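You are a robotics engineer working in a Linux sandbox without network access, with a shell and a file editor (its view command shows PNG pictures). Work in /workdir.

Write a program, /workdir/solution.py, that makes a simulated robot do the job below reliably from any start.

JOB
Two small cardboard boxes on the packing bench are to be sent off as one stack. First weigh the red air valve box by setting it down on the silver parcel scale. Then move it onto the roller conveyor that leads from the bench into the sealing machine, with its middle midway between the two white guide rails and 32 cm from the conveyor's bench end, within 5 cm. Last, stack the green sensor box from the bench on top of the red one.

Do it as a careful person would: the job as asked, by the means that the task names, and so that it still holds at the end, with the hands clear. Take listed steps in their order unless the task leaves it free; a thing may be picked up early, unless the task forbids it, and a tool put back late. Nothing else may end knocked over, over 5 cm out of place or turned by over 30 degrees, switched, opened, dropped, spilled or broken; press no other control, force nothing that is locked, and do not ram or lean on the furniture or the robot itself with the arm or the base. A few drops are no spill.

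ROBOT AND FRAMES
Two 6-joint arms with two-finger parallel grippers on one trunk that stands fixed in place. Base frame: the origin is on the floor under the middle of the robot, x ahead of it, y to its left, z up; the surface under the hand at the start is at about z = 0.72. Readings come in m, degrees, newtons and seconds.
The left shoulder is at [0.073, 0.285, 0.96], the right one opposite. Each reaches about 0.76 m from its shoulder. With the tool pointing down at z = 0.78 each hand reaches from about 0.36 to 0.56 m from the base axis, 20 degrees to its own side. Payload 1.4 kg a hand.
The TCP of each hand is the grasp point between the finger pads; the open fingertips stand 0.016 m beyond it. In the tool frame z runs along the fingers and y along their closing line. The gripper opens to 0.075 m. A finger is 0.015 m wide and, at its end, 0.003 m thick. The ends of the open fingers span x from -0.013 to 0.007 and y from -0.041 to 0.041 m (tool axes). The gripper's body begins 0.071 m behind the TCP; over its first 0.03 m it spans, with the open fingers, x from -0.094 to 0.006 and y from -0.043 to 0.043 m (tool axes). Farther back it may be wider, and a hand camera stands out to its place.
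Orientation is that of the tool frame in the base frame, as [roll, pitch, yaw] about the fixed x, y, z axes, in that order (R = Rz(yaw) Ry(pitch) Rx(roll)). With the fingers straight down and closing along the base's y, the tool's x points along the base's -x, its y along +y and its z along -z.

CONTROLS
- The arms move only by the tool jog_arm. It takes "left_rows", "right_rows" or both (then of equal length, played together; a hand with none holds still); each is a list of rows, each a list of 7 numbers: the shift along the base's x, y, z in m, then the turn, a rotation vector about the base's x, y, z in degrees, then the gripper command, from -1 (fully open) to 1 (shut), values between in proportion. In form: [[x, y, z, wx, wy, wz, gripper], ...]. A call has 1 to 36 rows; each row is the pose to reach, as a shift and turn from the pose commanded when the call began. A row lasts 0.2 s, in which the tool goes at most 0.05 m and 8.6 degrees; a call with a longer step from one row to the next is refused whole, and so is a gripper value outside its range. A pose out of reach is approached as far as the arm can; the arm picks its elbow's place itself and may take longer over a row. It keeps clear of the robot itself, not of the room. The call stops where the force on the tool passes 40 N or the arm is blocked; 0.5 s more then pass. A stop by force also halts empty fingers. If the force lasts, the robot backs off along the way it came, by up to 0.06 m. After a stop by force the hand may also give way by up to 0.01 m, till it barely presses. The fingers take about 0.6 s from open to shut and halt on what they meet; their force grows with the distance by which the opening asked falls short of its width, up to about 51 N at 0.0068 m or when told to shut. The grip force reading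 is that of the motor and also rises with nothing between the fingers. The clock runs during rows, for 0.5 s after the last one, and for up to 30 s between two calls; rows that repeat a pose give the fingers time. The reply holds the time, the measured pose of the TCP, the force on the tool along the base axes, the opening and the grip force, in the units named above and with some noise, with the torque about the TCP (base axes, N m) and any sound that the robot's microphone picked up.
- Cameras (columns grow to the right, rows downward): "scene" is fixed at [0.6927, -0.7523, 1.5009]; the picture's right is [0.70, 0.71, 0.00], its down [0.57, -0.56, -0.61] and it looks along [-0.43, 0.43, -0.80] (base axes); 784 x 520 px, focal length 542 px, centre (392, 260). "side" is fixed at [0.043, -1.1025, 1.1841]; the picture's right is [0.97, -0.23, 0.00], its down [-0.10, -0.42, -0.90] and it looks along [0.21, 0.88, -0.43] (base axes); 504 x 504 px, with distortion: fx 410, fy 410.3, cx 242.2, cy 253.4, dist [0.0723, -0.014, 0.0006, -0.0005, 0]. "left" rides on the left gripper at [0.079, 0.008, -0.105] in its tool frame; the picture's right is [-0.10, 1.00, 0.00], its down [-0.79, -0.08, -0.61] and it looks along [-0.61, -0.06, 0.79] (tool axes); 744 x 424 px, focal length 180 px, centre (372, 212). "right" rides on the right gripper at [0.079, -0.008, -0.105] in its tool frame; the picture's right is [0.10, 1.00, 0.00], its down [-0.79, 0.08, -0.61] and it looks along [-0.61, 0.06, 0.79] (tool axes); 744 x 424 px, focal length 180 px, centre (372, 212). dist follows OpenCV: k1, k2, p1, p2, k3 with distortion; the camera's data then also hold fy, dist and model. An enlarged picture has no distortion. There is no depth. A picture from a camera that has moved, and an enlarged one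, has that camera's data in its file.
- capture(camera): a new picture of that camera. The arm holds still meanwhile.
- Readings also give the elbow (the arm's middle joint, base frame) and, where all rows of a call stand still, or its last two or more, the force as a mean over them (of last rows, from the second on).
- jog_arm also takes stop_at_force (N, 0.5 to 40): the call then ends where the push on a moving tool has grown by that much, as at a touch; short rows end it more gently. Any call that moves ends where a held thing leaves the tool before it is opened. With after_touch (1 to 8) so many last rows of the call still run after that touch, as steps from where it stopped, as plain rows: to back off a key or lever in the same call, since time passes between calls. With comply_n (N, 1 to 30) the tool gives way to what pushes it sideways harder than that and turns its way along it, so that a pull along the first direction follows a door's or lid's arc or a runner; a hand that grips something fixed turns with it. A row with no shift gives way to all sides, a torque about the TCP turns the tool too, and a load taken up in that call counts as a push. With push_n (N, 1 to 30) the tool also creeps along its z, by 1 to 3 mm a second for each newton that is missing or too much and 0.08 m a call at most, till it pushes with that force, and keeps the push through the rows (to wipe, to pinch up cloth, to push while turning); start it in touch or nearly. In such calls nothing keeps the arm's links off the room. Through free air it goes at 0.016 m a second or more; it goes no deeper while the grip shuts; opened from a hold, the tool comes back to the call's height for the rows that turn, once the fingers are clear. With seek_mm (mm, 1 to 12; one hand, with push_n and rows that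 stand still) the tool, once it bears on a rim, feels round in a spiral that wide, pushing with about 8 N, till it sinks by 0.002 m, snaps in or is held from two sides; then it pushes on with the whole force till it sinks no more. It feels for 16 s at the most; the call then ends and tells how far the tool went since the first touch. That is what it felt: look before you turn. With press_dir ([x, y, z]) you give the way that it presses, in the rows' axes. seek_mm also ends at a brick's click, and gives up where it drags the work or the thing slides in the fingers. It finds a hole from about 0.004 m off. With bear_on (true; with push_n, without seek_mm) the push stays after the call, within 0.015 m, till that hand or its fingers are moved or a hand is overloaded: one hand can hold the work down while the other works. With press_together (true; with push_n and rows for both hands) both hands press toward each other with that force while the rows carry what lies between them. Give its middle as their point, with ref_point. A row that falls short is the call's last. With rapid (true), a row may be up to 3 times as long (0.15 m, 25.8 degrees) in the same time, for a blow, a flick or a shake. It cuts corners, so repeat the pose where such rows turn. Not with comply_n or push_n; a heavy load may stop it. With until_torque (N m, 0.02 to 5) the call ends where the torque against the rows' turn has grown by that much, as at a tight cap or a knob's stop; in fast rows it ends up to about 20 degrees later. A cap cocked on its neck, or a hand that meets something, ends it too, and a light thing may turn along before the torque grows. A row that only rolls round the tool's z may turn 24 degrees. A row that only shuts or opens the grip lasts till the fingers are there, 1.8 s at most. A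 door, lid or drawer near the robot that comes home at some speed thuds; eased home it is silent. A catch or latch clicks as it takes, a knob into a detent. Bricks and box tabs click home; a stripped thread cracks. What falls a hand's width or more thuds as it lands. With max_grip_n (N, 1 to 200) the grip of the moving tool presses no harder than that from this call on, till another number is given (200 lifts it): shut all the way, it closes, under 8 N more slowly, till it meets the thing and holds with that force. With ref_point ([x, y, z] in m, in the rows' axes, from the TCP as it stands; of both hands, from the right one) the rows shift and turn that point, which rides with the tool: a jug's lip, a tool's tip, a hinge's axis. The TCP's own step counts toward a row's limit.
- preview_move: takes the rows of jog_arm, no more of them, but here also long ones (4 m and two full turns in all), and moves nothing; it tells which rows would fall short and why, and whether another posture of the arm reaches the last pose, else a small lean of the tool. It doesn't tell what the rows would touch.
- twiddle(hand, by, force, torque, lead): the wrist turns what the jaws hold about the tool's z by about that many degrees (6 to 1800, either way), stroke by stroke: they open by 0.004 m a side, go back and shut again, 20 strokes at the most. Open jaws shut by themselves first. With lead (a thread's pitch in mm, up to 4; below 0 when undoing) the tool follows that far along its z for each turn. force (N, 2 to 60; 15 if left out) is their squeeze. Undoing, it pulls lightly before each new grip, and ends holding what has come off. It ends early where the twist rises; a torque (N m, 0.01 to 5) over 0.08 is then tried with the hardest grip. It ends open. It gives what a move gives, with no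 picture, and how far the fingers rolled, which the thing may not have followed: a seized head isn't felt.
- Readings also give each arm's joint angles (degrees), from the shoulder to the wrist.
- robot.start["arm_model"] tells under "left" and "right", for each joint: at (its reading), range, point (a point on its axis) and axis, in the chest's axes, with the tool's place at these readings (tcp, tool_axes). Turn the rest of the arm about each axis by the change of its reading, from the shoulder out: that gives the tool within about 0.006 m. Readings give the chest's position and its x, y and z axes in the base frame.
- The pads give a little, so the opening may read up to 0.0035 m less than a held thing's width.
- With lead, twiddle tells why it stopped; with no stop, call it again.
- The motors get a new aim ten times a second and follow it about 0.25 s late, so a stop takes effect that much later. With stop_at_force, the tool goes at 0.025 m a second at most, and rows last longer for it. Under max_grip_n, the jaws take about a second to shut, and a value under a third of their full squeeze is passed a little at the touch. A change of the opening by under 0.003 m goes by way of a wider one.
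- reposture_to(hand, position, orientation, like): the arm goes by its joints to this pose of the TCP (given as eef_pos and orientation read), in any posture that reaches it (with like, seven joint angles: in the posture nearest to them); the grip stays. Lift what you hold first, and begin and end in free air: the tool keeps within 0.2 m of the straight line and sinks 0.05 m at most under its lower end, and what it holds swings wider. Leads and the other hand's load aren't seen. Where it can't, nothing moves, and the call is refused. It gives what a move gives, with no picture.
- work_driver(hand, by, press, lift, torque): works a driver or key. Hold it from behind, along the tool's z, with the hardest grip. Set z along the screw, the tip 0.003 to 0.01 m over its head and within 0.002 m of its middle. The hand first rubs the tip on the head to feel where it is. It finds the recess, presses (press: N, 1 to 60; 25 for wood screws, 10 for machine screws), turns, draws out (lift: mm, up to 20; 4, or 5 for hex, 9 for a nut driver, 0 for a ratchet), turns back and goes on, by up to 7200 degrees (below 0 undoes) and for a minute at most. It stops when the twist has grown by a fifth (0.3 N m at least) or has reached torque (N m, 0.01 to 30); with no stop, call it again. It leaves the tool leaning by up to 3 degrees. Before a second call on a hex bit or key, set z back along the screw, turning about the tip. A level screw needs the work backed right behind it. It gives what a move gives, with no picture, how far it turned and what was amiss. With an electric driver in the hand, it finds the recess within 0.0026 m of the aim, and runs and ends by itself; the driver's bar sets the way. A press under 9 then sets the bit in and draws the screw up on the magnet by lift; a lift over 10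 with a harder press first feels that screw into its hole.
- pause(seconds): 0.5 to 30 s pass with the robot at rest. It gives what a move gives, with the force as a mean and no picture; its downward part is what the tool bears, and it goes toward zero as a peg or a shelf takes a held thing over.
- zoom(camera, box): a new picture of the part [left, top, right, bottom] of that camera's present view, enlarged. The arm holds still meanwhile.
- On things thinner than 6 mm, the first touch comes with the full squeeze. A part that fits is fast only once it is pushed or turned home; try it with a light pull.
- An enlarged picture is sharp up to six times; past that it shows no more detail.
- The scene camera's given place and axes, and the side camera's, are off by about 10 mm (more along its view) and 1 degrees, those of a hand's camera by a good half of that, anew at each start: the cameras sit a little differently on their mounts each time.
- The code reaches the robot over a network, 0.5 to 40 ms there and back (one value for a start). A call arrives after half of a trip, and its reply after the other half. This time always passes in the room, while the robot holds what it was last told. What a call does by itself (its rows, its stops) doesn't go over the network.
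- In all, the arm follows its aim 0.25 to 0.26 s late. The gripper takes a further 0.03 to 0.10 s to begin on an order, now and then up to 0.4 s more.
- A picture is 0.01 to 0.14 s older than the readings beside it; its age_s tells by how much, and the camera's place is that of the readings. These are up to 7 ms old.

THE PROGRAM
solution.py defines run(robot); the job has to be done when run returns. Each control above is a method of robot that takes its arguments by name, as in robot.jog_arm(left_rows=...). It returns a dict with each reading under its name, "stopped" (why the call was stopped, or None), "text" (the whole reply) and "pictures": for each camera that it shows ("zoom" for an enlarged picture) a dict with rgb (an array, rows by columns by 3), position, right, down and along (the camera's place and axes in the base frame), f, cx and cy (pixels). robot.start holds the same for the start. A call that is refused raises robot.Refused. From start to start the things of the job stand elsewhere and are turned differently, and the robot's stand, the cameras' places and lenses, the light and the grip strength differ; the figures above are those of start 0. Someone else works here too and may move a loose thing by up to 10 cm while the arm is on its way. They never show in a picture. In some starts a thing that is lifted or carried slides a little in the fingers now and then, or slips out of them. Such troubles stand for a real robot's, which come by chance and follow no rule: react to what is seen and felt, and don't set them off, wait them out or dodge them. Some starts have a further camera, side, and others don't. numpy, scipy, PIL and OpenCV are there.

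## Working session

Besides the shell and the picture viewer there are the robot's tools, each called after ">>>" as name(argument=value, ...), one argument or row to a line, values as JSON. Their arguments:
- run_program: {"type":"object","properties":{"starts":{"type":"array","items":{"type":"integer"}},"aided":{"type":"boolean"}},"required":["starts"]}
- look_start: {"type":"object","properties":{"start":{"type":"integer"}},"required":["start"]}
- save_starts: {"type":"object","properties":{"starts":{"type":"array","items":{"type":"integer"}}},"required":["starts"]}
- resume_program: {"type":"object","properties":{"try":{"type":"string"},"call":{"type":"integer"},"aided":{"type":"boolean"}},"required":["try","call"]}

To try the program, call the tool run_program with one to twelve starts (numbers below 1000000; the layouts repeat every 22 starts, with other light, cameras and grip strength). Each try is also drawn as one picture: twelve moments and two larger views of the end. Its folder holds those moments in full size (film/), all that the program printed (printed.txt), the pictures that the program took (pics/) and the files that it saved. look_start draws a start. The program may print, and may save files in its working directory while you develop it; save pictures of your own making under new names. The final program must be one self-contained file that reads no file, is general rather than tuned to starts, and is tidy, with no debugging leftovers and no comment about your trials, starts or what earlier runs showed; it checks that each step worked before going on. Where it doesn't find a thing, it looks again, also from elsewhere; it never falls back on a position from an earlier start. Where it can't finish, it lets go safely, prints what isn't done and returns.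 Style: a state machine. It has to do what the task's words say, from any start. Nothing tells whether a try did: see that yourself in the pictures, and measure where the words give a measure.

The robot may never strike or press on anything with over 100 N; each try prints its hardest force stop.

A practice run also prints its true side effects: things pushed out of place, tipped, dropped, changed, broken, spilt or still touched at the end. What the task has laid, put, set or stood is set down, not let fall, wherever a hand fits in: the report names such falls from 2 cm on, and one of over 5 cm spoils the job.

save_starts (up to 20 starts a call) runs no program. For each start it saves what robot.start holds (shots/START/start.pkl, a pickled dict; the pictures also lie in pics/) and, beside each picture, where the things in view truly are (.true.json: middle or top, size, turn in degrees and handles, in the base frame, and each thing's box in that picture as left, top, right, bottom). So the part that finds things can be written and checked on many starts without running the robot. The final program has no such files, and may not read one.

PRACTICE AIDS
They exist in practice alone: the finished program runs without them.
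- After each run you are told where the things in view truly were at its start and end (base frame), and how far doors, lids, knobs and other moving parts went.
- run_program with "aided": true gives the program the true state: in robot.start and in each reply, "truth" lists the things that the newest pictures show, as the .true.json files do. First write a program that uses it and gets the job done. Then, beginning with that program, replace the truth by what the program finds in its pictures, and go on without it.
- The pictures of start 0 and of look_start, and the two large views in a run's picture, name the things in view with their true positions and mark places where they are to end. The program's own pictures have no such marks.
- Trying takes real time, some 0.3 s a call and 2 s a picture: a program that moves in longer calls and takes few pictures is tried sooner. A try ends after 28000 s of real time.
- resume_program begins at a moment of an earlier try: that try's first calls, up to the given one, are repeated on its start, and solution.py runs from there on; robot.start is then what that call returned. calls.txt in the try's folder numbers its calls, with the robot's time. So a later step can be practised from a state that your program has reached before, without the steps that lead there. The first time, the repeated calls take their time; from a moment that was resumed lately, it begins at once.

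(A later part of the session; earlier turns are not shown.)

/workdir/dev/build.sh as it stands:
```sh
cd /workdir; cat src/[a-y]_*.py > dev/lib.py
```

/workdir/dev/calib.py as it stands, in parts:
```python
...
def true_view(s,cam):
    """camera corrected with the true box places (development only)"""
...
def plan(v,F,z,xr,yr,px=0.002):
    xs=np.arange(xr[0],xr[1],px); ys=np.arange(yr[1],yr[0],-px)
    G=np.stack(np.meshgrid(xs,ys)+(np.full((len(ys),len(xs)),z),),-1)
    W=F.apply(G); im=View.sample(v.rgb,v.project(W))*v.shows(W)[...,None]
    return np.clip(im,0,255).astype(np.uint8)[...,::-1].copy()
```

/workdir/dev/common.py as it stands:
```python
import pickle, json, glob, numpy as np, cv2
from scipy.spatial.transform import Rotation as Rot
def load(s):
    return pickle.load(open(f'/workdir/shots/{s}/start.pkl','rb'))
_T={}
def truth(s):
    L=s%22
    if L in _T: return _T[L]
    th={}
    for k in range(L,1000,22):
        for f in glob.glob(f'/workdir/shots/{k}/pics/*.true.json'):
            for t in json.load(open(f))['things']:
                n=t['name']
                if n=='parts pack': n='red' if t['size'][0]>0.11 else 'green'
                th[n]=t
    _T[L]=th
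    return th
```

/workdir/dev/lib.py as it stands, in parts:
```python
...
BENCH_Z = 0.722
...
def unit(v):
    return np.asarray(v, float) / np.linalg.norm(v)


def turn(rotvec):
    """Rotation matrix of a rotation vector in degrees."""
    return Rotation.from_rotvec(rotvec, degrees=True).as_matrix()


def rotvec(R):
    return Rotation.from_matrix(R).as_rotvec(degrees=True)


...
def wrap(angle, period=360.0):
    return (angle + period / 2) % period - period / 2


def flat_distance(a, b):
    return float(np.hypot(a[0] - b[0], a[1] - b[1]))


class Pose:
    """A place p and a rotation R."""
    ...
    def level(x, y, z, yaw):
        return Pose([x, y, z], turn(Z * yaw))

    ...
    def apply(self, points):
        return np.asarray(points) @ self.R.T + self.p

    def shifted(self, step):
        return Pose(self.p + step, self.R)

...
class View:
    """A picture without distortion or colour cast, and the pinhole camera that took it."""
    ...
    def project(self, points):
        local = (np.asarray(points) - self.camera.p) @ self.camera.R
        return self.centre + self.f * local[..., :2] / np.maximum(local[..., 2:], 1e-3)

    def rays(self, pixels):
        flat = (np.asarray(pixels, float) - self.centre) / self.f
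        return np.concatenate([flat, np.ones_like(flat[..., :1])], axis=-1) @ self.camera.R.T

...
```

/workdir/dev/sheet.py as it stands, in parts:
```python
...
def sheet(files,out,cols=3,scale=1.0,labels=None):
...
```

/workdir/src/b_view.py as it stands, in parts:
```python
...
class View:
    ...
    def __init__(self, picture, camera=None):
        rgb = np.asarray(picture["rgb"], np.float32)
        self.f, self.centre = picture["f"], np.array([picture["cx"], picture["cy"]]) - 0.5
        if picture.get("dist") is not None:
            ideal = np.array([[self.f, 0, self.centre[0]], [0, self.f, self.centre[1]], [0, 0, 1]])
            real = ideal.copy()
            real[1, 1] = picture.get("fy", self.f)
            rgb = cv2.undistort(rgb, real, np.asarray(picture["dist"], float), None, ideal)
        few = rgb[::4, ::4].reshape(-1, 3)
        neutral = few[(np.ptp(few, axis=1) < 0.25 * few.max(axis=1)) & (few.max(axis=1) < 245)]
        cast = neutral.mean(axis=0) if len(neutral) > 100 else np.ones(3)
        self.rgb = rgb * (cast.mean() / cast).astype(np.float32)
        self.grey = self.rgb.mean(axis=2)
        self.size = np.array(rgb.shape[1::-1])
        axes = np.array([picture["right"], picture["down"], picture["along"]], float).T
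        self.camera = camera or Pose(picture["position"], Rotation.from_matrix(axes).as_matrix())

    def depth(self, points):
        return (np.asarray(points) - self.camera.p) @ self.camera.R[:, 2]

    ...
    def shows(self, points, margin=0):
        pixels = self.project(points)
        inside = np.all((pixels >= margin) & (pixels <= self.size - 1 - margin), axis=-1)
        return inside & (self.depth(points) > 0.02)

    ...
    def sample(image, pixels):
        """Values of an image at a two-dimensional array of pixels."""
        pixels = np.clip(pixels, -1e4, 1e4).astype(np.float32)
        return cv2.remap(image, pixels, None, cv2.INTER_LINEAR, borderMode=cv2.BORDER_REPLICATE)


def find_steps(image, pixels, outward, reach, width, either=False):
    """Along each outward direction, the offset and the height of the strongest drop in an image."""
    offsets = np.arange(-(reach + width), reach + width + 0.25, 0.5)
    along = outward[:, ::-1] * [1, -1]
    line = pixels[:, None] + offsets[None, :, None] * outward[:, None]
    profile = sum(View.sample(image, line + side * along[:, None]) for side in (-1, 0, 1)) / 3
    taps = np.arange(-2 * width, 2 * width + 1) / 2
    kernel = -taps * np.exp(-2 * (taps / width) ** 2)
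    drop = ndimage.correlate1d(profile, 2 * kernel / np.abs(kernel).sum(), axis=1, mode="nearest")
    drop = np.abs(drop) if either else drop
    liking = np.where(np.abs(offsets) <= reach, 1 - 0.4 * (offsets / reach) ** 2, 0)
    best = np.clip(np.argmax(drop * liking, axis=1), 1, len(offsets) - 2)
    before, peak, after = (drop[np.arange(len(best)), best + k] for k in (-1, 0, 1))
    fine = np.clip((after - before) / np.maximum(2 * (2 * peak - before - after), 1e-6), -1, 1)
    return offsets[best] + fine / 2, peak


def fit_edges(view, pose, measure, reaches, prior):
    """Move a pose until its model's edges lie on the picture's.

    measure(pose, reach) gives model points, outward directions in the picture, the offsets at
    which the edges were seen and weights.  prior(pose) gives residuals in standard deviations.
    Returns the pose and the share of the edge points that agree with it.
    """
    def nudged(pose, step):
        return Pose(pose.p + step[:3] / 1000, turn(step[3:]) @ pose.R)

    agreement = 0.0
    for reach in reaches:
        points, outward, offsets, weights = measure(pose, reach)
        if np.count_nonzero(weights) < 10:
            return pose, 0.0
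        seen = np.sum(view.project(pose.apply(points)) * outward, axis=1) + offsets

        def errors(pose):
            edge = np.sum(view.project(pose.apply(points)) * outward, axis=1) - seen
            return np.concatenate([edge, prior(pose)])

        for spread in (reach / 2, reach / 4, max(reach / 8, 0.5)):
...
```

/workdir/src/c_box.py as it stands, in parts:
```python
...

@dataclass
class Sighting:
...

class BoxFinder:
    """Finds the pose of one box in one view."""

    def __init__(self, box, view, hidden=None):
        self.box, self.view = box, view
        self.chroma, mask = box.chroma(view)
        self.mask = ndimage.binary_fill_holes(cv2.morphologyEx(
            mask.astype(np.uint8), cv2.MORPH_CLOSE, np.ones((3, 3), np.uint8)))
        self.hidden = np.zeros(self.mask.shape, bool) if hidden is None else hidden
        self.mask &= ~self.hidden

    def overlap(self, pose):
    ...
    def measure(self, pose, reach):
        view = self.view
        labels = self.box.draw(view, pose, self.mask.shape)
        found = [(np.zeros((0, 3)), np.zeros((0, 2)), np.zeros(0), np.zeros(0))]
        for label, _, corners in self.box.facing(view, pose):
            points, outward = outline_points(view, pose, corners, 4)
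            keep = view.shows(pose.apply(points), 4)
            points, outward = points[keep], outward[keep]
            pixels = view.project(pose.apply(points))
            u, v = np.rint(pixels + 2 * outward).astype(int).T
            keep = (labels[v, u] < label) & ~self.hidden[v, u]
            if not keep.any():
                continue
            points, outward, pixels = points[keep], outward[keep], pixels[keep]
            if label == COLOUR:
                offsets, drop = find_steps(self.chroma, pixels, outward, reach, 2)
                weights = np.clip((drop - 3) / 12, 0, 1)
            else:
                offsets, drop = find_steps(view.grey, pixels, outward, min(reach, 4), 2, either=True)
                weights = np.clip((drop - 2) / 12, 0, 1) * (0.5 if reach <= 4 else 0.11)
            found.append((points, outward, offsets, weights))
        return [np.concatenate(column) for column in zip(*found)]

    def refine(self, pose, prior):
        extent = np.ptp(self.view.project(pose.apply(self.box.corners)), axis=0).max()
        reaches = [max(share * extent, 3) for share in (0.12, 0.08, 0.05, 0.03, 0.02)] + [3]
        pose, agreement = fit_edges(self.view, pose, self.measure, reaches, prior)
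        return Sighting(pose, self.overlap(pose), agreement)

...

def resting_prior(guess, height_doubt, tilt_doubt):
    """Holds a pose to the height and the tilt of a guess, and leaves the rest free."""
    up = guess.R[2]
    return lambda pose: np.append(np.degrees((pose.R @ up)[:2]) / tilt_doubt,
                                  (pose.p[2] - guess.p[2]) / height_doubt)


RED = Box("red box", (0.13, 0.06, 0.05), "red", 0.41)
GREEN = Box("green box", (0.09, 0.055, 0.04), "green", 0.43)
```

View /workdir/dev/s1.png

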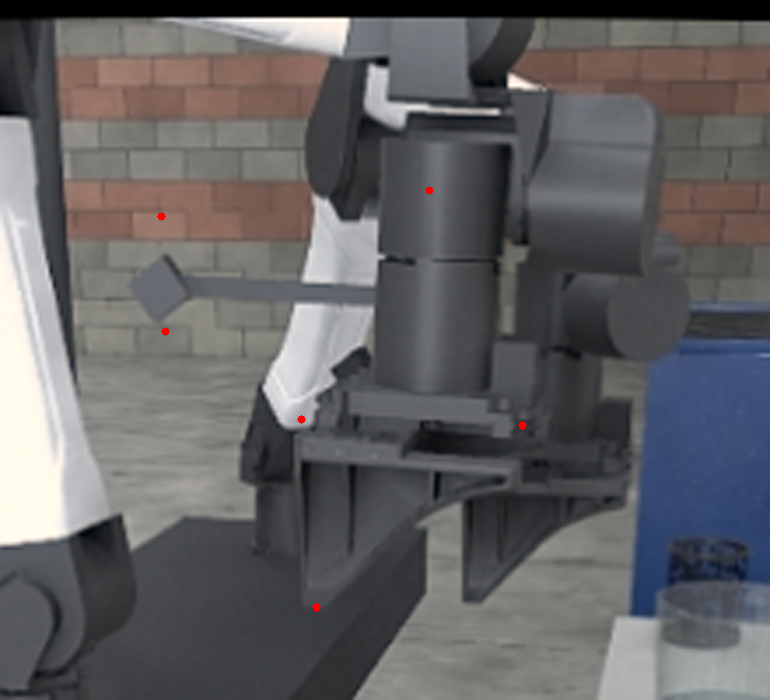

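```bash
cd /workdir; cat > dev/finger.py <<'E'
import sys; sys.path.insert(0,'dev')
from calib import *
from scipy.optimize import least_squares
np.set_printoptions(precision=4,suppress=True,linewidth=200)
log=pickle.load(open('runs/005_start0/log.pkl','rb'))
p=[r for tg,r in log if tg=='zoom'][0]['pictures']['zoom']
Rc=Rotation.from_matrix(np.array([[0.097,0.9953,0],[-0.787,0.077,-0.612],[-0.609,0.0595,0.791]]).T).as_matrix()
v=View(p,Pose([0.079,-0.008,-0.105],Rc))
m=(v.grey<(v.grey[260:300,270:280].mean()+v.grey[200:230,300:320].mean())/2).astype(np.uint8); m[:205]=0; m=cv2.morphologyEx(m,cv2.MORPH_OPEN,np.ones((2,2),np.uint8))
for rng in ((130,330),(420,620)):
    print('finger')
    for row in (214,215,216,218,222,228,229,230,231,233,237,243,250,260,270,280,290,300,320,340,360,380):
        c=np.nonzero(m[row,rng[0]:rng[1]])[0]+rng[0]
        if len(c)==0: continue
        runs=np.split(c,np.nonzero(np.diff(c)>1)[0]+1); c=max(runs,key=len)
        a,b=(c[0]-.5,c[-1]+.5) if rng[0]<200 else (c[-1]+.5,c[0]-.5)
        ro=v.rays([a,row]); ri=v.rays([b,row]); y0=-0.0375 if rng[0]<200 else 0.0375
        print(row,a,b,'outer',v.camera.p+ro*(0.007-0.079)/ro[0],'inner',v.camera.p+ri*(y0+0.008)/ri[1])
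print(v.project([[0.007,-0.039,0.016],[0.007,0.039,0.016],[-0.013,-0.0375,0.016],[-0.013,0.0375,0.016]]))
E
python3 dev/finger.py
```

```text
finger
214 148.5 160.5 outer [ 0.007  -0.0862 -0.0018] inner [ 0.0503 -0.0375 -0.0637]
215 148.5 160.5 outer [ 0.007  -0.0858 -0.0025] inner [ 0.0502 -0.0375 -0.0637]
216 148.5 160.5 outer [ 0.007  -0.0855 -0.0031] inner [ 0.0501 -0.0375 -0.0638]
218 148.5 160.5 outer [ 0.007  -0.0848 -0.0044] inner [ 0.0498 -0.0375 -0.064 ]
222 274.5 288.5 outer [ 0.007  -0.0392 -0.0004] inner [-0.0028 -0.0375  0.0148]
228 269.5 289.5 outer [ 0.007  -0.0401 -0.0047] inner [-0.0068 -0.0375  0.0158]
229 268.5 289.5 outer [ 0.007  -0.0403 -0.0054] inner [-0.0073 -0.0375  0.0157]
230 268.5 289.5 outer [ 0.007  -0.0401 -0.006 ] inner [-0.0077 -0.0375  0.0155]
231 267.5 289.5 outer [ 0.007  -0.0403 -0.0067] inner [-0.0082 -0.0375  0.0154]
233 265.5 289.5 outer [ 0.007  -0.0407 -0.0081] inner [-0.0091 -0.0375  0.0151]
237 262.5 289.5 outer [ 0.007  -0.0411 -0.0107] inner [-0.011  -0.0375  0.0145]
243 257.5 288.5 outer [ 0.007  -0.0419 -0.0144] inner [-0.0125 -0.0375  0.0119]
250 252.5 287.5 outer [ 0.007  -0.0424 -0.0185] inner [-0.0144 -0.0375  0.0091]
260 239.5 286.5 outer [ 0.007  -0.045  -0.0242] inner [-0.0177 -0.0375  0.0059]
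270 227.5 285.5 outer [ 0.007  -0.0471 -0.0294] inner [-0.021  -0.0375  0.0027]
280 214.5 284.5 outer [ 0.007  -0.0493 -0.0342] inner [-0.0243 -0.0375 -0.0004]
290 196.5 282.5 outer [ 0.007  -0.0528 -0.0388] inner [-0.026  -0.0375 -0.0051]
300 190.5 281.5 outer [ 0.007  -0.0527 -0.0428] inner [-0.0291 -0.0375 -0.0081]
320 129.5 284.5 outer [ 0.007  -0.0647 -0.0509] inner [-0.0443 -0.0375 -0.0069]
340 129.5 274.5 outer [ 0.007  -0.0613 -0.0568] inner [-0.0366 -0.0375 -0.0237]
360 129.5 271.5 outer [ 0.007  -0.0582 -0.0622] inner [-0.0409 -0.0375 -0.0304]
380 129.5 267.5 outer [ 0.007  -0.0554 -0.067 ] inner [-0.0433 -0.0375 -0.0377]
finger
228 464.5 462.5 outer [0.007  0.0387 0.0065] inner [0.0074 0.0375 0.0057]
229 466.5 459.5 outer [0.007  0.0394 0.0059] inner [0.005  0.0375 0.0085]
230 466.5 458.5 outer [0.007  0.0392 0.0051] inner [0.004  0.0375 0.0092]
231 467.5 458.5 outer [0.007  0.0395 0.0044] inner [0.0037 0.0375 0.0089]
233 468.5 457.5 outer [0.007  0.0395 0.003 ] inner [0.0023 0.0375 0.0093]
237 471.5 456.5 outer [0.007  0.0401 0.0002] inner [0.0004 0.0375 0.0089]
243 476.5 454.5 outer [ 0.007   0.0412 -0.0037] inner [-0.003   0.0375  0.009 ]
250 481.5 453.5 outer [ 0.007   0.042  -0.0081] inner [-0.0059  0.0375  0.0076]
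260 488.5 452.5 outer [ 0.007   0.043  -0.0141] inner [-0.0097  0.0375  0.0051]
270 495.5 452.5 outer [ 0.007   0.0439 -0.0195] inner [-0.0126  0.0375  0.0015]
280 505.5 452.5 outer [ 0.007   0.0459 -0.0245] inner [-0.0154  0.0375 -0.002 ]
290 516.5 452.5 outer [ 0.007   0.0482 -0.0291] inner [-0.0182  0.0375 -0.0055]
300 526.5 452.5 outer [ 0.007   0.0499 -0.0335] inner [-0.0209  0.0375 -0.0089]
320 546.5 453.5 outer [ 0.007   0.0531 -0.0415] inner [-0.0253  0.0375 -0.0165]
340 567.5 453.5 outer [ 0.007   0.0562 -0.0486] inner [-0.0304  0.0375 -0.0229]
360 588.5 454.5 outer [ 0.007   0.0591 -0.0549] inner [-0.0344  0.0375 -0.0299]
380 606.5 454.5 outer [ 0.007   0.0607 -0.0606] inner [-0.0392  0.0375 -0.0359]
[[284.1897 201.2236]
 [460.2993 216.0891]
 [290.3791 238.5449]
 [446.2778 250.6423]]
```

```bash
cd /workdir; cat > dev/finger2.py <<'E'
import sys; sys.path.insert(0,'dev')
from calib import *; from sheet import sheet
np.set_printoptions(precision=1,suppress=True,linewidth=200)
out=[]
for h in ('right','left'):
    tips=[];ims=[]
    for s in range(40):
        v=View(load(s)['pictures'][h]); g=v.grey
        fg=np.median(g[265:285,445:465]); bg=np.percentile(g[190:240,340:400],60)
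        m=(cv2.GaussianBlur(g,(0,0),0.7)<(fg+bg)/2).astype(np.uint8); m[:175]=0; m[290:]=0
        n,l=cv2.connectedComponents(m,connectivity=4); t=[]
        for seed in ((295,272),(448,272)):
            c=l==l[seed[1],seed[0]]; ys,xs=np.nonzero(c)
            k=(xs>285)&(xs<350) if seed[0]<372 else (xs>395)&(xs<460)
            if not k.any(): t+=[0,0]; continue
            y=ys[k].min(); t+=[xs[k][ys[k]<=y+1].mean(),y-0.5]
        if min(t[1],t[3])>176 and abs(t[1]-t[3])<18 and 85<t[2]-t[0]<125:
            tips.append(t); 
            ims.append((g,t))
    tips=np.array(tips); print(h,len(tips),np.mean(tips,0),np.std(tips,0),'gap',(tips[:,2]-tips[:,0]).mean(),(tips[:,2]-tips[:,0]).std())
    M=tips.mean(0); acc=[]
    for g,t in ims:
        A,_=cv2.estimateAffinePartial2D(np.float32(t).reshape(2,2),np.float32(M).reshape(2,2))
        acc.append(cv2.warpAffine(g/np.percentile(g[190:240,340:400],60),A,(744,424)))
    a=np.percentile(acc,75,axis=0); np.save(f'dev/mean_{h}.npy',a)
    sg=1 if h=='right' else -1
    Rc=Rotation.from_matrix(np.array([[0.097*sg,0.9953,0],[-0.787,0.077*sg,-0.612],[-0.609,0.0595*sg,0.791]]).T).as_matrix()
    v.camera=Pose([0.079,-0.0077*sg,-0.1053],Rc)
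    r=v.rays(M.reshape(2,2)); 
    np.set_printoptions(precision=4)
    print([v.camera.p+x*(0.016+0.1053)/x[2] for x in r],[v.camera.p+x*(y-v.camera.p[1])/x[1] for x,y in zip(r,(-0.039,0.039))])
    np.set_printoptions(precision=1)
    im=cv2.cvtColor(np.clip(cv2.resize(a[170:424,190:560],None,fx=2.4,fy=2.4,interpolation=cv2.INTER_CUBIC)*200,0,255).astype(np.uint8),cv2.COLOR_GRAY2BGR)
    out.append(im)
sheet(out,'dev/s1.png',2)
E
python3 dev/finger2.py
```

```text
right 15 [320.1 187.7 428.5 192.5] [ 9.2  4.9 10.2  7.5] gap 108.35815344730598 8.351077213268033
[array([ 0.0049, -0.0404,  0.016 ]), array([0.0088, 0.0443, 0.016 ])] [array([ 0.0081, -0.039 ,  0.0108]), array([0.016 , 0.039 , 0.0036])]
left 19 [322.  195.8 422.6 187.1] [5.6 3.2 6.1 3.3] gap 100.54243943191311 4.399846982590567
[array([ 0.0052, -0.0392,  0.016 ]), array([0.0054, 0.0401, 0.016 ])] [array([ 0.0056, -0.039 ,  0.0154]), array([0.008 , 0.039 , 0.0118])]
```

```bash
cd /workdir; cat > dev/finger.py <<'E'
import sys; sys.path.insert(0,'dev')
from calib import *
from scipy.optimize import least_squares
np.set_printoptions(precision=4,suppress=True,linewidth=200)
log=pickle.load(open('runs/005_start0/log.pkl','rb'))
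p=[r for tg,r in log if tg=='zoom'][2]['pictures']['zoom']
p=[r for tg,r in log if tg=='zoom'][0]['pictures']['zoom']
Rc=Rotation.from_matrix(np.array([[0.097,0.9953,0],[-0.787,0.077,-0.612],[-0.609,0.0595,0.791]]).T).as_matrix()
v=View(p,Pose([0.079,-0.008,-0.105],Rc))
m=(v.grey<(v.grey[260:300,270:280].mean()+v.grey[200:230,300:320].mean())/2).astype(np.uint8); m[:205]=0; m[:,:170]=0
tips=[]
for a,b in((260,320),(440,500)):
    ys,xs=np.nonzero(m[:,a:b]); y=ys.min(); tips.append([xs[ys<=y+1].mean()+a,y-0.5])
print(tips)
def res(x):
    v.camera=Pose(x,Rc); return (v.project([[0.005,-0.039,0.016],[0.005,0.039,0.016]])-tips).ravel()
s=least_squares(res,[0.079,-0.008,-0.105],x_scale=0.01); print(s.x,res(s.x))
for rng in ((170,330),(420,620)):
    print('finger')
    for row in (214,216,220,229,231,234,238,243,250,260,270,280,300,320,340,360,380):
        c=np.nonzero(m[row,rng[0]:rng[1]])[0]+rng[0]
        if len(c)==0: continue
        runs=np.split(c,np.nonzero(np.diff(c)>1)[0]+1); c=max(runs,key=len)
        a,b=(c[0]-.5,c[-1]+.5) if rng[0]<200 else (c[-1]+.5,c[0]-.5)
        ro=v.rays([a,row]); ri=v.rays([b,row]); y0=-0.0375 if rng[0]<200 else 0.0375
        print(row,'outer',v.camera.p+ro*(0.005-s.x[0])/ro[0],'inner',v.camera.p+ri*(y0-s.x[1])/ri[1])
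E
python3 dev/finger.py
```

```text
[[np.float64(283.0), np.float64(211.5)], [np.float64(462.1111111111111), np.float64(226.5)]]
[ 0.0793 -0.0084 -0.1002] [-0.0092  0.1115  0.0095 -0.1154]
finger
214 outer [ 0.005  -0.04    0.0139] inner [ 0.0031 -0.0375  0.0174]
216 outer [ 0.005  -0.0405  0.0123] inner [ 0.0022 -0.0375  0.0171]
220 outer [ 0.005  -0.0409  0.0092] inner [ 0.0005 -0.0375  0.0166]
229 outer [ 0.005  -0.0421  0.0025] inner [-0.0047 -0.0375  0.0171]
231 outer [ 0.005  -0.0425  0.0011] inner [-0.0056 -0.0375  0.0169]
234 outer [ 0.005  -0.0427 -0.0009] inner [-0.0069 -0.0375  0.0164]
238 outer [ 0.005  -0.0435 -0.0036] inner [-0.0088 -0.0375  0.0159]
243 outer [ 0.005  -0.044  -0.0068] inner [-0.0097 -0.0375  0.0134]
250 outer [ 0.005  -0.0449 -0.0111] inner [-0.0116 -0.0375  0.0107]
260 outer [ 0.005  -0.0472 -0.0169] inner [-0.0148 -0.0375  0.0076]
270 outer [ 0.005  -0.0497 -0.0223] inner [-0.018  -0.0375  0.0046]
280 outer [ 0.005  -0.0516 -0.0272] inner [-0.0212 -0.0375  0.0015]
300 outer [ 0.005  -0.0553 -0.0361] inner [-0.0245 -0.0375 -0.0073]
320 outer [ 0.005  -0.0568 -0.0436] inner [-0.0406 -0.0375 -0.0048]
340 outer [ 0.005  -0.0537 -0.0498] inner [-0.0333 -0.0375 -0.0211]
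360 outer [ 0.005  -0.051  -0.0555] inner [-0.036  -0.0375 -0.0285]
380 outer [ 0.005  -0.0485 -0.0605] inner [-0.04   -0.0375 -0.0346]
finger
229 outer [0.005  0.0401 0.0141] inner [0.0032 0.0375 0.0164]
231 outer [0.005  0.0406 0.0127] inner [0.0026 0.0375 0.0157]
234 outer [0.005  0.041  0.0105] inner [0.0009 0.0375 0.0157]
238 outer [0.005  0.0415 0.0077] inner [-0.0019  0.0375  0.0166]
243 outer [0.005  0.0419 0.0042] inner [-0.0043  0.0375  0.0159]
250 outer [ 0.005   0.0428 -0.0003] inner [-0.0072  0.0375  0.0144]
260 outer [ 0.005   0.0438 -0.0064] inner [-0.0111  0.0375  0.0119]
270 outer [ 0.005   0.0452 -0.012 ] inner [-0.014   0.0375  0.0082]
280 outer [ 0.005   0.0473 -0.0172] inner [-0.0169  0.0375  0.0046]
300 outer [ 0.005   0.0514 -0.0265] inner [-0.0225  0.0375 -0.0024]
320 outer [ 0.005   0.0547 -0.0347] inner [-0.0268  0.0375 -0.0101]
340 outer [ 0.005   0.0579 -0.042 ] inner [-0.0321  0.0375 -0.0167]
360 outer [ 0.005   0.0608 -0.0485] inner [-0.0361  0.0375 -0.0238]
380 outer [ 0.005   0.0626 -0.0544] inner [-0.041   0.0375 -0.0299]
```

```bash
cd /workdir; python3 - <<'E'
import sys; sys.path.insert(0,'dev')
from calib import *
log=pickle.load(open('runs/005_start0/log.pkl','rb'))
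r=log[3][1]; print(r.keys(), r['text'])
E
cat > src/f_arm.py <<'E'
# ---------------------------------------------------------------------------------------- arms

FULLY_OPEN = 0.075
DOWN = np.diag([-1.0, 1.0, -1.0])               # fingers down, closing along y
WRIST_TO_TCP = np.array([0.044, 0.0, 0.1663])   # in tool axes
SHOULDER_OFFSET, UPPER_ARM, FOREARM, WRIST_LINK = 0.02, 0.264, 0.2522, 0.074
FOREARM_BEND = np.arctan2(0.06, 0.245)
JOINT_LOW = np.array([-140, -80, 0, -84, 8, -112])
JOINT_HIGH = np.array([140, 112, 168, 84, 172, 112])

# The edges of a finger as its camera sees them: (tool x, distance from the pad, tool z).
FINGER_EDGE = np.array([
    [-0.041, 0, -0.032], [-0.032, 0, -0.018], [-0.0215, 0, -0.001], [-0.0115, 0, 0.011],
    [-0.007, 0, 0.016], [0.004, 0, 0.0165], [0.005, 0.002, 0.016], [0.005, 0.006, -0.003],
    [0.005, 0.008, -0.012], [0.005, 0.0135, -0.027], [0.005, 0.023, -0.049], [0.005, 0.025, -0.055]])


def finger_edge(side, opening):
    return (FINGER_EDGE + [0, opening / 2, 0]) * [1, side, 1]


class Linkage:
    """The kinematics of one arm.  Joint angles count as the right arm's do."""

    def __init__(self, base):
        self.base = np.array(base, float)

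    def solve(self, p, R):
        """Joint angles for (arrays of) tool poses, and how far the arm is from being stretched."""
        def dot(a, b):
            return np.sum(a * b, axis=-1)

        wrist = p - R @ WRIST_TO_TCP - self.base
        azimuth = np.arctan2(wrist[..., 1], wrist[..., 0])
        out = np.stack([np.cos(azimuth), np.sin(azimuth), 0 * azimuth], axis=-1)
        across = np.cross(Z, out)
        x, z = R[..., 0], R[..., 2]
        lean = np.arctan2(dot(z, out), -z[..., 2])
        r = dot(wrist, out) - WRIST_LINK * np.sin(lean) - SHOULDER_OFFSET
        h = wrist[..., 2] + WRIST_LINK * np.cos(lean)
        span = np.hypot(r, h)
        bend = np.arccos(np.clip(
            (span ** 2 - UPPER_ARM ** 2 - FOREARM ** 2) / (2 * UPPER_ARM * FOREARM), -1, 1))
        shoulder = np.arctan2(r, h) - np.arctan2(FOREARM * np.sin(bend),
                                                 UPPER_ARM + FOREARM * np.cos(bend))
        elbow = bend + FOREARM_BEND
        inward = -np.cos(lean)[..., None] * out - np.sin(lean)[..., None] * Z
        joints = [azimuth, shoulder, elbow, np.pi - lean - shoulder - elbow,
                  np.arccos(np.clip(dot(z, across), -1, 1)),
                  np.arctan2(dot(np.cross(inward, x), z), dot(inward, x))]
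        return np.degrees(np.stack(joints, axis=-1)), UPPER_ARM + FOREARM - span

    def pose(self, joints):
        azimuth, shoulder, elbow, wrist, swing, roll = joints
        upper = turn(Y * shoulder)
        fore = turn(Y * (shoulder + elbow - np.degrees(FOREARM_BEND)))
        hand = turn(Y * (shoulder + elbow + wrist))
        R = hand @ turn(X * (swing - 90)) @ turn(Z * roll)
        p = (SHOULDER_OFFSET * X + UPPER_ARM * upper[:, 2] + FOREARM * fore[:, 2]
             + WRIST_LINK * hand[:, 2] + R @ WRIST_TO_TCP)
        return Pose(self.base, turn(Z * azimuth)) @ Pose(p, R)

    def spare(self, p, R):
        """The reach to spare at (arrays of) tool poses; below zero where they cannot be taken."""
        joints, slack = self.solve(p, R)
        return np.where(np.all((joints > JOINT_LOW) & (joints < JOINT_HIGH), axis=-1), slack, -1.0)

    def within_reach(self, pose, spare=0.008):
        """The pose, drawn toward the shoulder if it lies too far out."""
        for _ in range(40):
            if self.solve(pose.p, pose.R)[1] >= spare:
                break
            pose = pose.shifted(0.005 * unit((self.base - pose.p) * [1, 1, 0]))
        return pose

    def sweep(self, start, end):
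        """Poses from start to end by way of the joints, never lower than the straight line."""
        first, last = (self.solve(pose.p, pose.R)[0] for pose in (start, end))
        shares = np.linspace(0, 1, 3 + int(np.abs(last - first).max() / 4))[1:-1]
        poses = [self.pose(first + share * (last - first)) for share in shares]
        for pose, share in zip(poses, shares):
            pose.p[2] = start.p[2] + share * (end.p[2] - start.p[2])
        return [self.within_reach(pose, 0.002) for pose in poses] + [end]


E
sh dev/build.sh; python3 - <<'E'
import sys; sys.path.insert(0,'dev')
from calib import *; from kin import Kin
np.set_printoptions(precision=3,suppress=True,linewidth=200)
k=Kin(load(0),'right'); L=Linkage([0.06,-0.3,0.96])
for q in ([10,20,80,60,70,30],[-40,50,40,20,120,-80]):
    p,R,_,_=k.fk(q); print(L.solve(p,R), L.pose(q).p-p, rotvec(L.pose(q).R@R.T))
E
```

```text
dict_keys(['stopped', 'text', 'taken', 'truth', 'pictures']) taken
(array([10.004, 19.958, 80.084, 59.962, 70.   , 30.006]), np.float64(0.08402557973300923)) [0. 0. 0.] [ 0.001 -0.006  0.001]
(array([-40.018,  49.943,  40.122,  19.939, 119.987, -80.009]), np.float64(0.01359170865616699)) [0. 0. 0.] [-0.003 -0.008  0.002]
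```

```bash
cd /workdir; python3 - <<'E'
import sys; sys.path.insert(0,'dev')
from calib import *; from sheet import sheet
ims=[];lab=[]
for s in (4,10,15,20,3,17,18,22):
    v=true_view(s,'scene'); t=truth(s)['parcel scale pan']; F=Pose.level(t['top'][0],t['top'][1],0,t['yaw']-90)@Pose([0.018,0,0],np.eye(3))
    im=plan(v,F,0.74,(-0.15,0.15),(-0.12,0.12),0.0007)
    for x in np.arange(-0.1,0.11,0.05):
        for y in np.arange(-0.1,0.11,0.05):
            cv2.drawMarker(im,(int((x+0.15)/0.0007),int((0.12-y)/0.0007)),(0,0,255),cv2.MARKER_CROSS,7)
    ims.append(im); lab.append(s)
sheet(ims,'dev/s1.png',4,1,lab)
E
```

```text
(no output)
```

View /workdir/dev/s1.png

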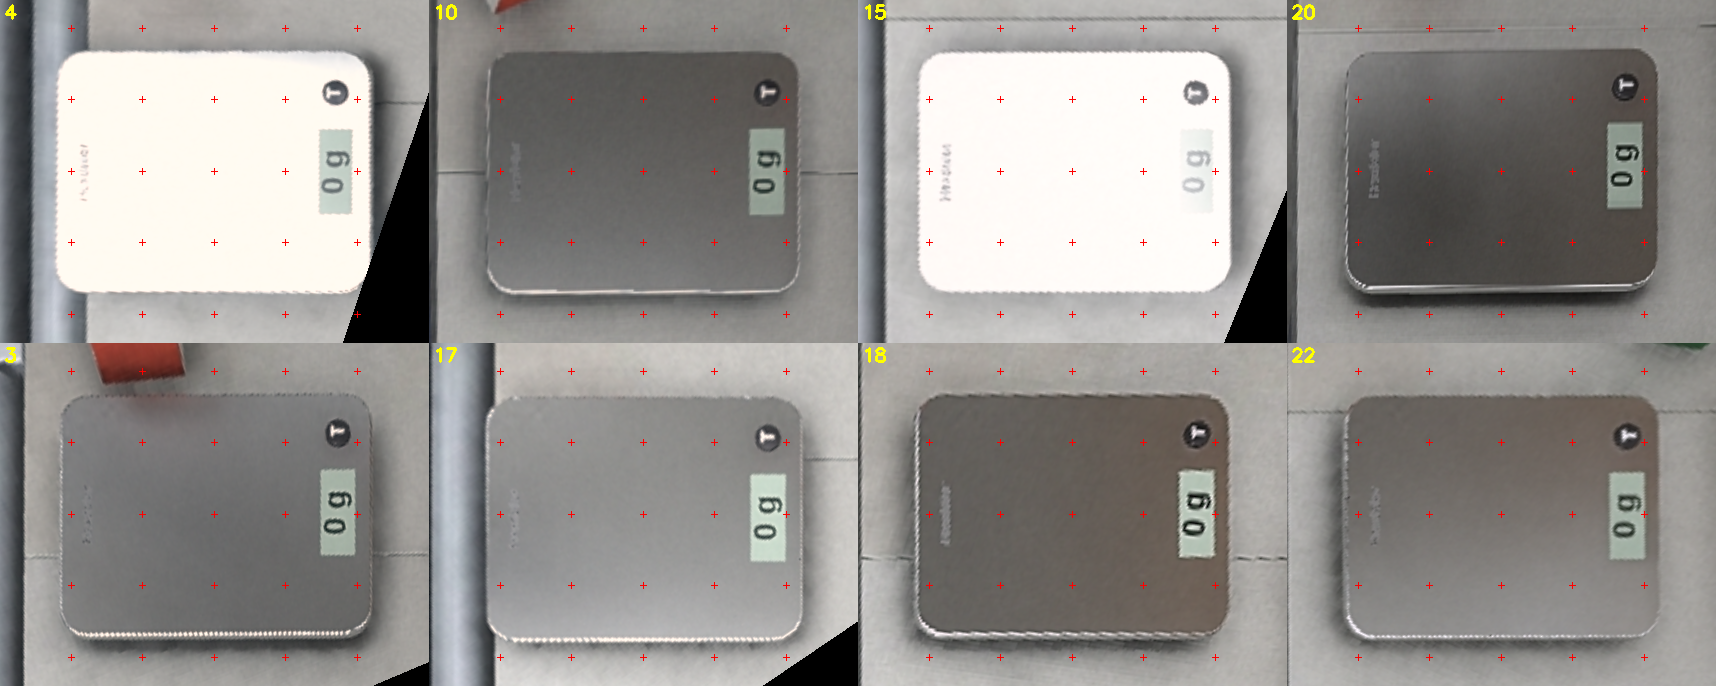

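```bash
cd /workdir; python3 - <<'E'
s=open('src/b_view.py').read()
s=s.replace('''        return cv2.remap(image, pixels, None, cv2.INTER_LINEAR, borderMode=cv2.BORDER_REPLICATE)
''','''        return cv2.remap(image, pixels, None, cv2.INTER_LINEAR, borderMode=cv2.BORDER_REPLICATE)

    def plan(self, frame, radius, cell):
        """The picture laid onto a square in a frame's xy plane, and the cells that are seen."""
        ticks = np.arange(-round(radius / cell), round(radius / cell) + 1) * cell
        x, y = np.meshgrid(ticks, ticks)
        points = frame.apply(np.stack([x, y, 0 * x], axis=-1))
        pixels = self.project(points)
        seen = self.shows(points, 2) & (self.sample(self.hidden.astype(np.float32), pixels) < 0.5)
        blur = np.clip(0.4 * cell * self.f / np.linalg.norm(frame.p - self.camera.p), 0.3, 5)
        return self.sample(cv2.GaussianBlur(self.rgb, (0, 0), blur), pixels), seen

    def sees(self, points, margin):
        """Which points lie in the picture and are not behind the hand."""
        u, v = np.clip(np.rint(self.project(points)), 0, self.size - 1).astype(int).T
        return self.shows(points, margin) & ~self.hidden[v, u]
''')
s=s.replace('''        self.size = np.array(rgb.shape[1::-1])
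''','''        self.size = np.array(rgb.shape[1::-1])
        self.hidden = np.zeros(self.grey.shape, bool)
''')
s=s.replace('''def find_steps(image, pixels, outward, reach, width, either=False):
    """Along each outward direction, the offset and the height of the strongest drop in an image."""''','''def find_edges(image, pixels, outward, reach, kind="drop", width=2):
    """Along each outward direction, the offset and strength of the best drop, step or valley."""''')
s=s.replace('''    kernel = -taps * np.exp(-2 * (taps / width) ** 2)
    drop = ndimage.correlate1d(profile, 2 * kernel / np.abs(kernel).sum(), axis=1, mode="nearest")
    drop = np.abs(drop) if either else drop
''','''    bell = np.exp(-2 * (taps / width) ** 2)
    kernel = bell.mean() - bell if kind == "valley" else -taps * bell
    drop = ndimage.correlate1d(profile, 2 * kernel / np.abs(kernel).sum(), axis=1, mode="nearest")
    drop = np.abs(drop) if kind == "step" else drop
''')
s=s.replace('''        points, outward, offsets, weights = measure(pose, reach)
''','''        points, outward, offsets, weights = map(np.concatenate, zip(*measure(pose, reach), NO_EDGES))
''')
s=s.replace('''def fit_edges(''','''NO_EDGES = np.zeros((0, 3)), np.zeros((0, 2)), np.zeros(0), np.zeros(0)


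def fit_edges(''')
s=s.replace("measure(pose, reach) gives model points,","measure(pose, reach) yields model points,")
s+='''def edges_across(view, pose, points, normals, reach, kind, image=None, width=2):
    """Measures the edges at model points, given the normals that lie in the model's surface."""
    keep = view.sees(pose.apply(points), 4)
    points, normals = points[keep], normals[keep]
    if not keep.any():
        return NO_EDGES
    pixels = view.project(pose.apply(points))
    along = view.project(pose.apply(points + 0.002 * np.cross(normals, Z))) - pixels
    outward = along[:, ::-1] * [1, -1] / np.linalg.norm(along, axis=1, keepdims=True)
    beyond = view.project(pose.apply(points + 0.002 * normals)) - pixels
    outward *= np.sign(np.sum(outward * beyond, axis=1, keepdims=True))
    image = view.grey if image is None else image
    offsets, strength = find_edges(image, pixels, outward, reach, kind, width)
    return points, outward, offsets, np.clip((strength - 2) / 10, 0, 1)


def line_points(start, end, normal, count):
    return np.linspace(start, end, count), np.tile(np.asarray(normal, float), (count, 1))


def resting_prior(guess, height_doubt, tilt_doubt):
    """Holds a pose to the height and the tilt of a guess, and leaves the rest free."""
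    up = guess.R[2]
    return lambda pose: np.append(np.degrees((pose.R @ up)[:2]) / tilt_doubt,
                                  (pose.p[2] - guess.p[2]) / height_doubt)


@dataclass
class Sighting:
    pose: Pose
    quality: float      # 0 to 1: how well the model matches the picture


'''
open('src/b_view.py','w').write(s)
s=open('src/c_box.py').read()
a=s.index("@dataclass"); b=s.index("class BoxFinder"); s=s[:a]+s[b:]
a=s.index("def resting_prior"); b=s.index("RED = Box"); s=s[:a]+s[b:]
s=s.replace("return Sighting(pose, self.overlap(pose), agreement)","return Sighting(pose, self.overlap(pose) * agreement)")
s=s.replace("        found = [(np.zeros((0, 3)), np.zeros((0, 2)), np.zeros(0), np.zeros(0))]\n","")
s=s.replace("""            found.append((points, outward, offsets, weights))
        return [np.concatenate(column) for column in zip(*found)]
""","            yield points, outward, offsets, weights\n")
s=s.replace("find_steps(self.chroma, pixels, outward, reach, 2)","find_edges(self.chroma, pixels, outward, reach)").replace("find_steps(view.grey, pixels, outward, min(reach, 4), 2, either=True)",'find_edges(view.grey, pixels, outward, min(reach, 4), "step")')
s=s.replace("def __init__(self, box, view, hidden=None):","def __init__(self, box, view):").replace("        self.hidden = np.zeros(self.mask.shape, bool) if hidden is None else hidden\n","        self.hidden = view.hidden\n")
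open('src/c_box.py','w').write(s)
E
cat > src/d_scale.py <<'E'
# --------------------------------------------------------------------------------------- scale

SCALE_Z = BENCH_Z + 0.018
SCALE_HALF = np.array([0.11, 0.085])    # the scale's frame lies in its top, x toward the display
DISPLAY, DISPLAY_HALF = np.array([0.086, 0.0, 0.0]), np.array([0.012, 0.03])
BUTTON, BUTTON_RADIUS = np.array([0.086, 0.055, 0.0]), 0.0095
PAN = np.array([-0.018, 0.0, 0.0])


def rounded_outline(centre, half, corner, count):
    """Points and normals along the straight parts of a rectangle with rounded corners."""
    a, b = half[0] * X, half[1] * Y
    sides = [line_points(centre + n - t + corner * unit(t), centre + n + t - corner * unit(t),
                         unit(n), count) for n, t in ((a, b), (-a, b), (b, a), (-b, a))]
    return tuple(map(np.concatenate, zip(*sides)))


RING = np.array([turn(Z * angle) @ X for angle in range(0, 360, 30)])
SCALE_EDGES = [rounded_outline(np.zeros(3), SCALE_HALF, 0.02, 24),
               rounded_outline(DISPLAY, DISPLAY_HALF, 0.003, 8),
               (BUTTON + BUTTON_RADIUS * RING, RING)]


def scale_guesses(view, near, within, cell=0.003):
    """The poses at which the scale's edges best match the directions of those in the picture."""
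    frame = Pose.level(near[0], near[1], SCALE_Z, 0)
    rgb, seen = view.plan(frame, within + 0.15, cell)
    dx, dy = (cv2.Sobel(np.log(rgb + 20), cv2.CV_32F, *order) / 8 for order in ((1, 0), (0, 1)))
    power = (dx * dx + dy * dy).sum(axis=2) + 0.03 ** 2
    directions = np.dstack([(dx * dx - dy * dy).sum(axis=2), (2 * dx * dy).sum(axis=2)])
    directions = cv2.GaussianBlur(directions * (seen / power)[..., None], (0, 0), 0.8)
    points, normals = map(np.concatenate, zip(*SCALE_EDGES))
    middle = int(0.14 / cell)
    ranked = []
    for yaw in range(0, 360, 4):
        u, v = np.rint((points @ turn(Z * yaw).T)[:, :2] / cell).astype(int).T + middle
        twice = 2 * (np.arctan2(normals[:, 1], normals[:, 0]) + np.radians(yaw))
        template = np.zeros((2 * middle + 1, 2 * middle + 1, 2), np.float32)
        np.add.at(template, (v, u), np.stack([np.cos(twice), np.sin(twice)], axis=1))
        match = cv2.matchTemplate(directions.astype(np.float32), template, cv2.TM_CCORR)
        _, score, _, place = cv2.minMaxLoc(match)
        x, y = (np.array(place) + middle - len(seen) // 2) * cell
        ranked.append((score, frame @ Pose.level(x, y, 0, yaw)))
    peaks = [r for i, r in enumerate(ranked)
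             if r[0] >= max(ranked[i - 1][0], ranked[(i + 1) % len(ranked)][0])]
    return [pose for _, pose in sorted(peaks, key=lambda r: -r[0])[:6]]


def refine_scale(view, guess, doubt):
    """Fits the scale's edges; only a pale green display and a dark button make a good match."""
    def measure(pose, reach):
        for (points, normals), kind, sign in zip(SCALE_EDGES, ("step", "step", "drop"), (1, 1, -1)):
            yield edges_across(view, pose, points, sign * normals, reach, kind)

    def colour(points):
        points = points[view.sees(pose.apply(points), 1)]
        if len(points) < 4:
            return None
        return np.median(View.sample(view.rgb, view.project(pose.apply(points))[None])[0], axis=0)

    per_metre = view.f / view.depth(guess.p)
    reaches = [max(length * per_metre, 2.5) for length in (0.012, 0.008, 0.005, 0.003)]
    pose, agreement = fit_edges(view, guess, measure, reaches, resting_prior(guess, *doubt))
    display = colour(rounded_outline(DISPLAY, 0.8 * DISPLAY_HALF, 0.001, 6)[0])
    button, around = (colour(BUTTON + share * BUTTON_RADIUS * RING) for share in (0.7, 1.5))
    greenness = 0.0 if display is None else 1 - (display[0] + display[2]) / (2 * display[1] + 1)
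    darkness = 0.0 if button is None or around is None else 1 - button.sum() / (around.sum() + 1)
    marks = np.clip(greenness / 0.05, 0, 1) * (greenness < 0.25) + np.clip(darkness / 0.25, 0, 1)
    shown = np.mean(view.sees(pose.apply(SCALE_EDGES[0][0]), 2))
    return Sighting(pose, agreement * min(marks / 1.3, 1) * min(shown / 0.6, 1))


def find_scale(view, near, within, doubt):
    guesses = [pose for pose in scale_guesses(view, near, within) if view.shows(pose.p)]
    return max((refine_scale(view, guess, doubt) for guess in guesses),
               key=lambda sighting: sighting.quality, default=None)


E
sh dev/build.sh
cat > dev/t_scale.py <<'E'
import sys,time; sys.path.insert(0,'dev')
from common import *; from lib import *
np.set_printoptions(precision=0,suppress=True,linewidth=200)
cam=sys.argv[1]; stats=[]
for s in range(int(sys.argv[2])):
    d=load(s); T=truth(s); v=View(d['pictures'][cam]); t0=time.time()
    t=T['parcel scale pan']; F=Pose.level(*t['top'],t['yaw']-90)@Pose([0.018,0,0],np.eye(3))
    gs=[refine_scale(v,g,(0.003,0.5)) for g in scale_guesses(v,T['red']['centre'],0.55) if v.shows(g.p)]
    good=[g.quality for g in gs if flat_distance(g.pose.p,F.p)<0.07 and abs(wrap(g.pose.yaw-F.yaw))<6]
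    bad=[g.quality for g in gs if not(flat_distance(g.pose.p,F.p)<0.07 and abs(wrap(g.pose.yaw-F.yaw))<6)]
    g,b=max(good,default=0),max(bad,default=0); stats.append((g,b,time.time()-t0))
    if g<0.7 or b>0.4: print(s,'%.2f %.2f'%(g,b),'visible',v.shows(F.apply(SCALE_EDGES[0][0])).mean().round(2))
print(np.percentile(np.array(stats)*100,[0,5,50,95,100],axis=0).T)
E
python3 dev/t_scale.py scene 40; python3 dev/t_scale.py side 40
```

```text
8 0.85 0.63 visible 1.0
12 0.67 0.42 visible 1.0
15 0.94 0.62 visible 1.0
18 0.99 0.61 visible 1.0
23 0.98 0.47 visible 1.0
27 0.97 0.53 visible 1.0
32 0.97 0.49 visible 1.0
36 0.96 0.40 visible 1.0
37 0.94 0.57 visible 1.0
[[ 67.  79.  96.  99. 100.]
 [  6.   7.  19.  61.  63.]
 [ 84.  86.  93.  98. 100.]]
3 0.00 0.25 visible 1.0
5 0.86 0.58 visible 1.0
6 0.82 0.68 visible 1.0
11 0.95 0.56 visible 1.0
16 0.86 0.59 visible 1.0
17 0.91 0.55 visible 1.0
22 0.92 0.46 visible 1.0
29 0.76 0.52 visible 1.0
38 0.00 0.04 visible 1.0
39 0.86 0.63 visible 1.0
[[ 0. 69. 90. 98. 99.]
 [ 2.  4. 28. 60. 68.]
 [77. 79. 85. 92. 94.]]
```

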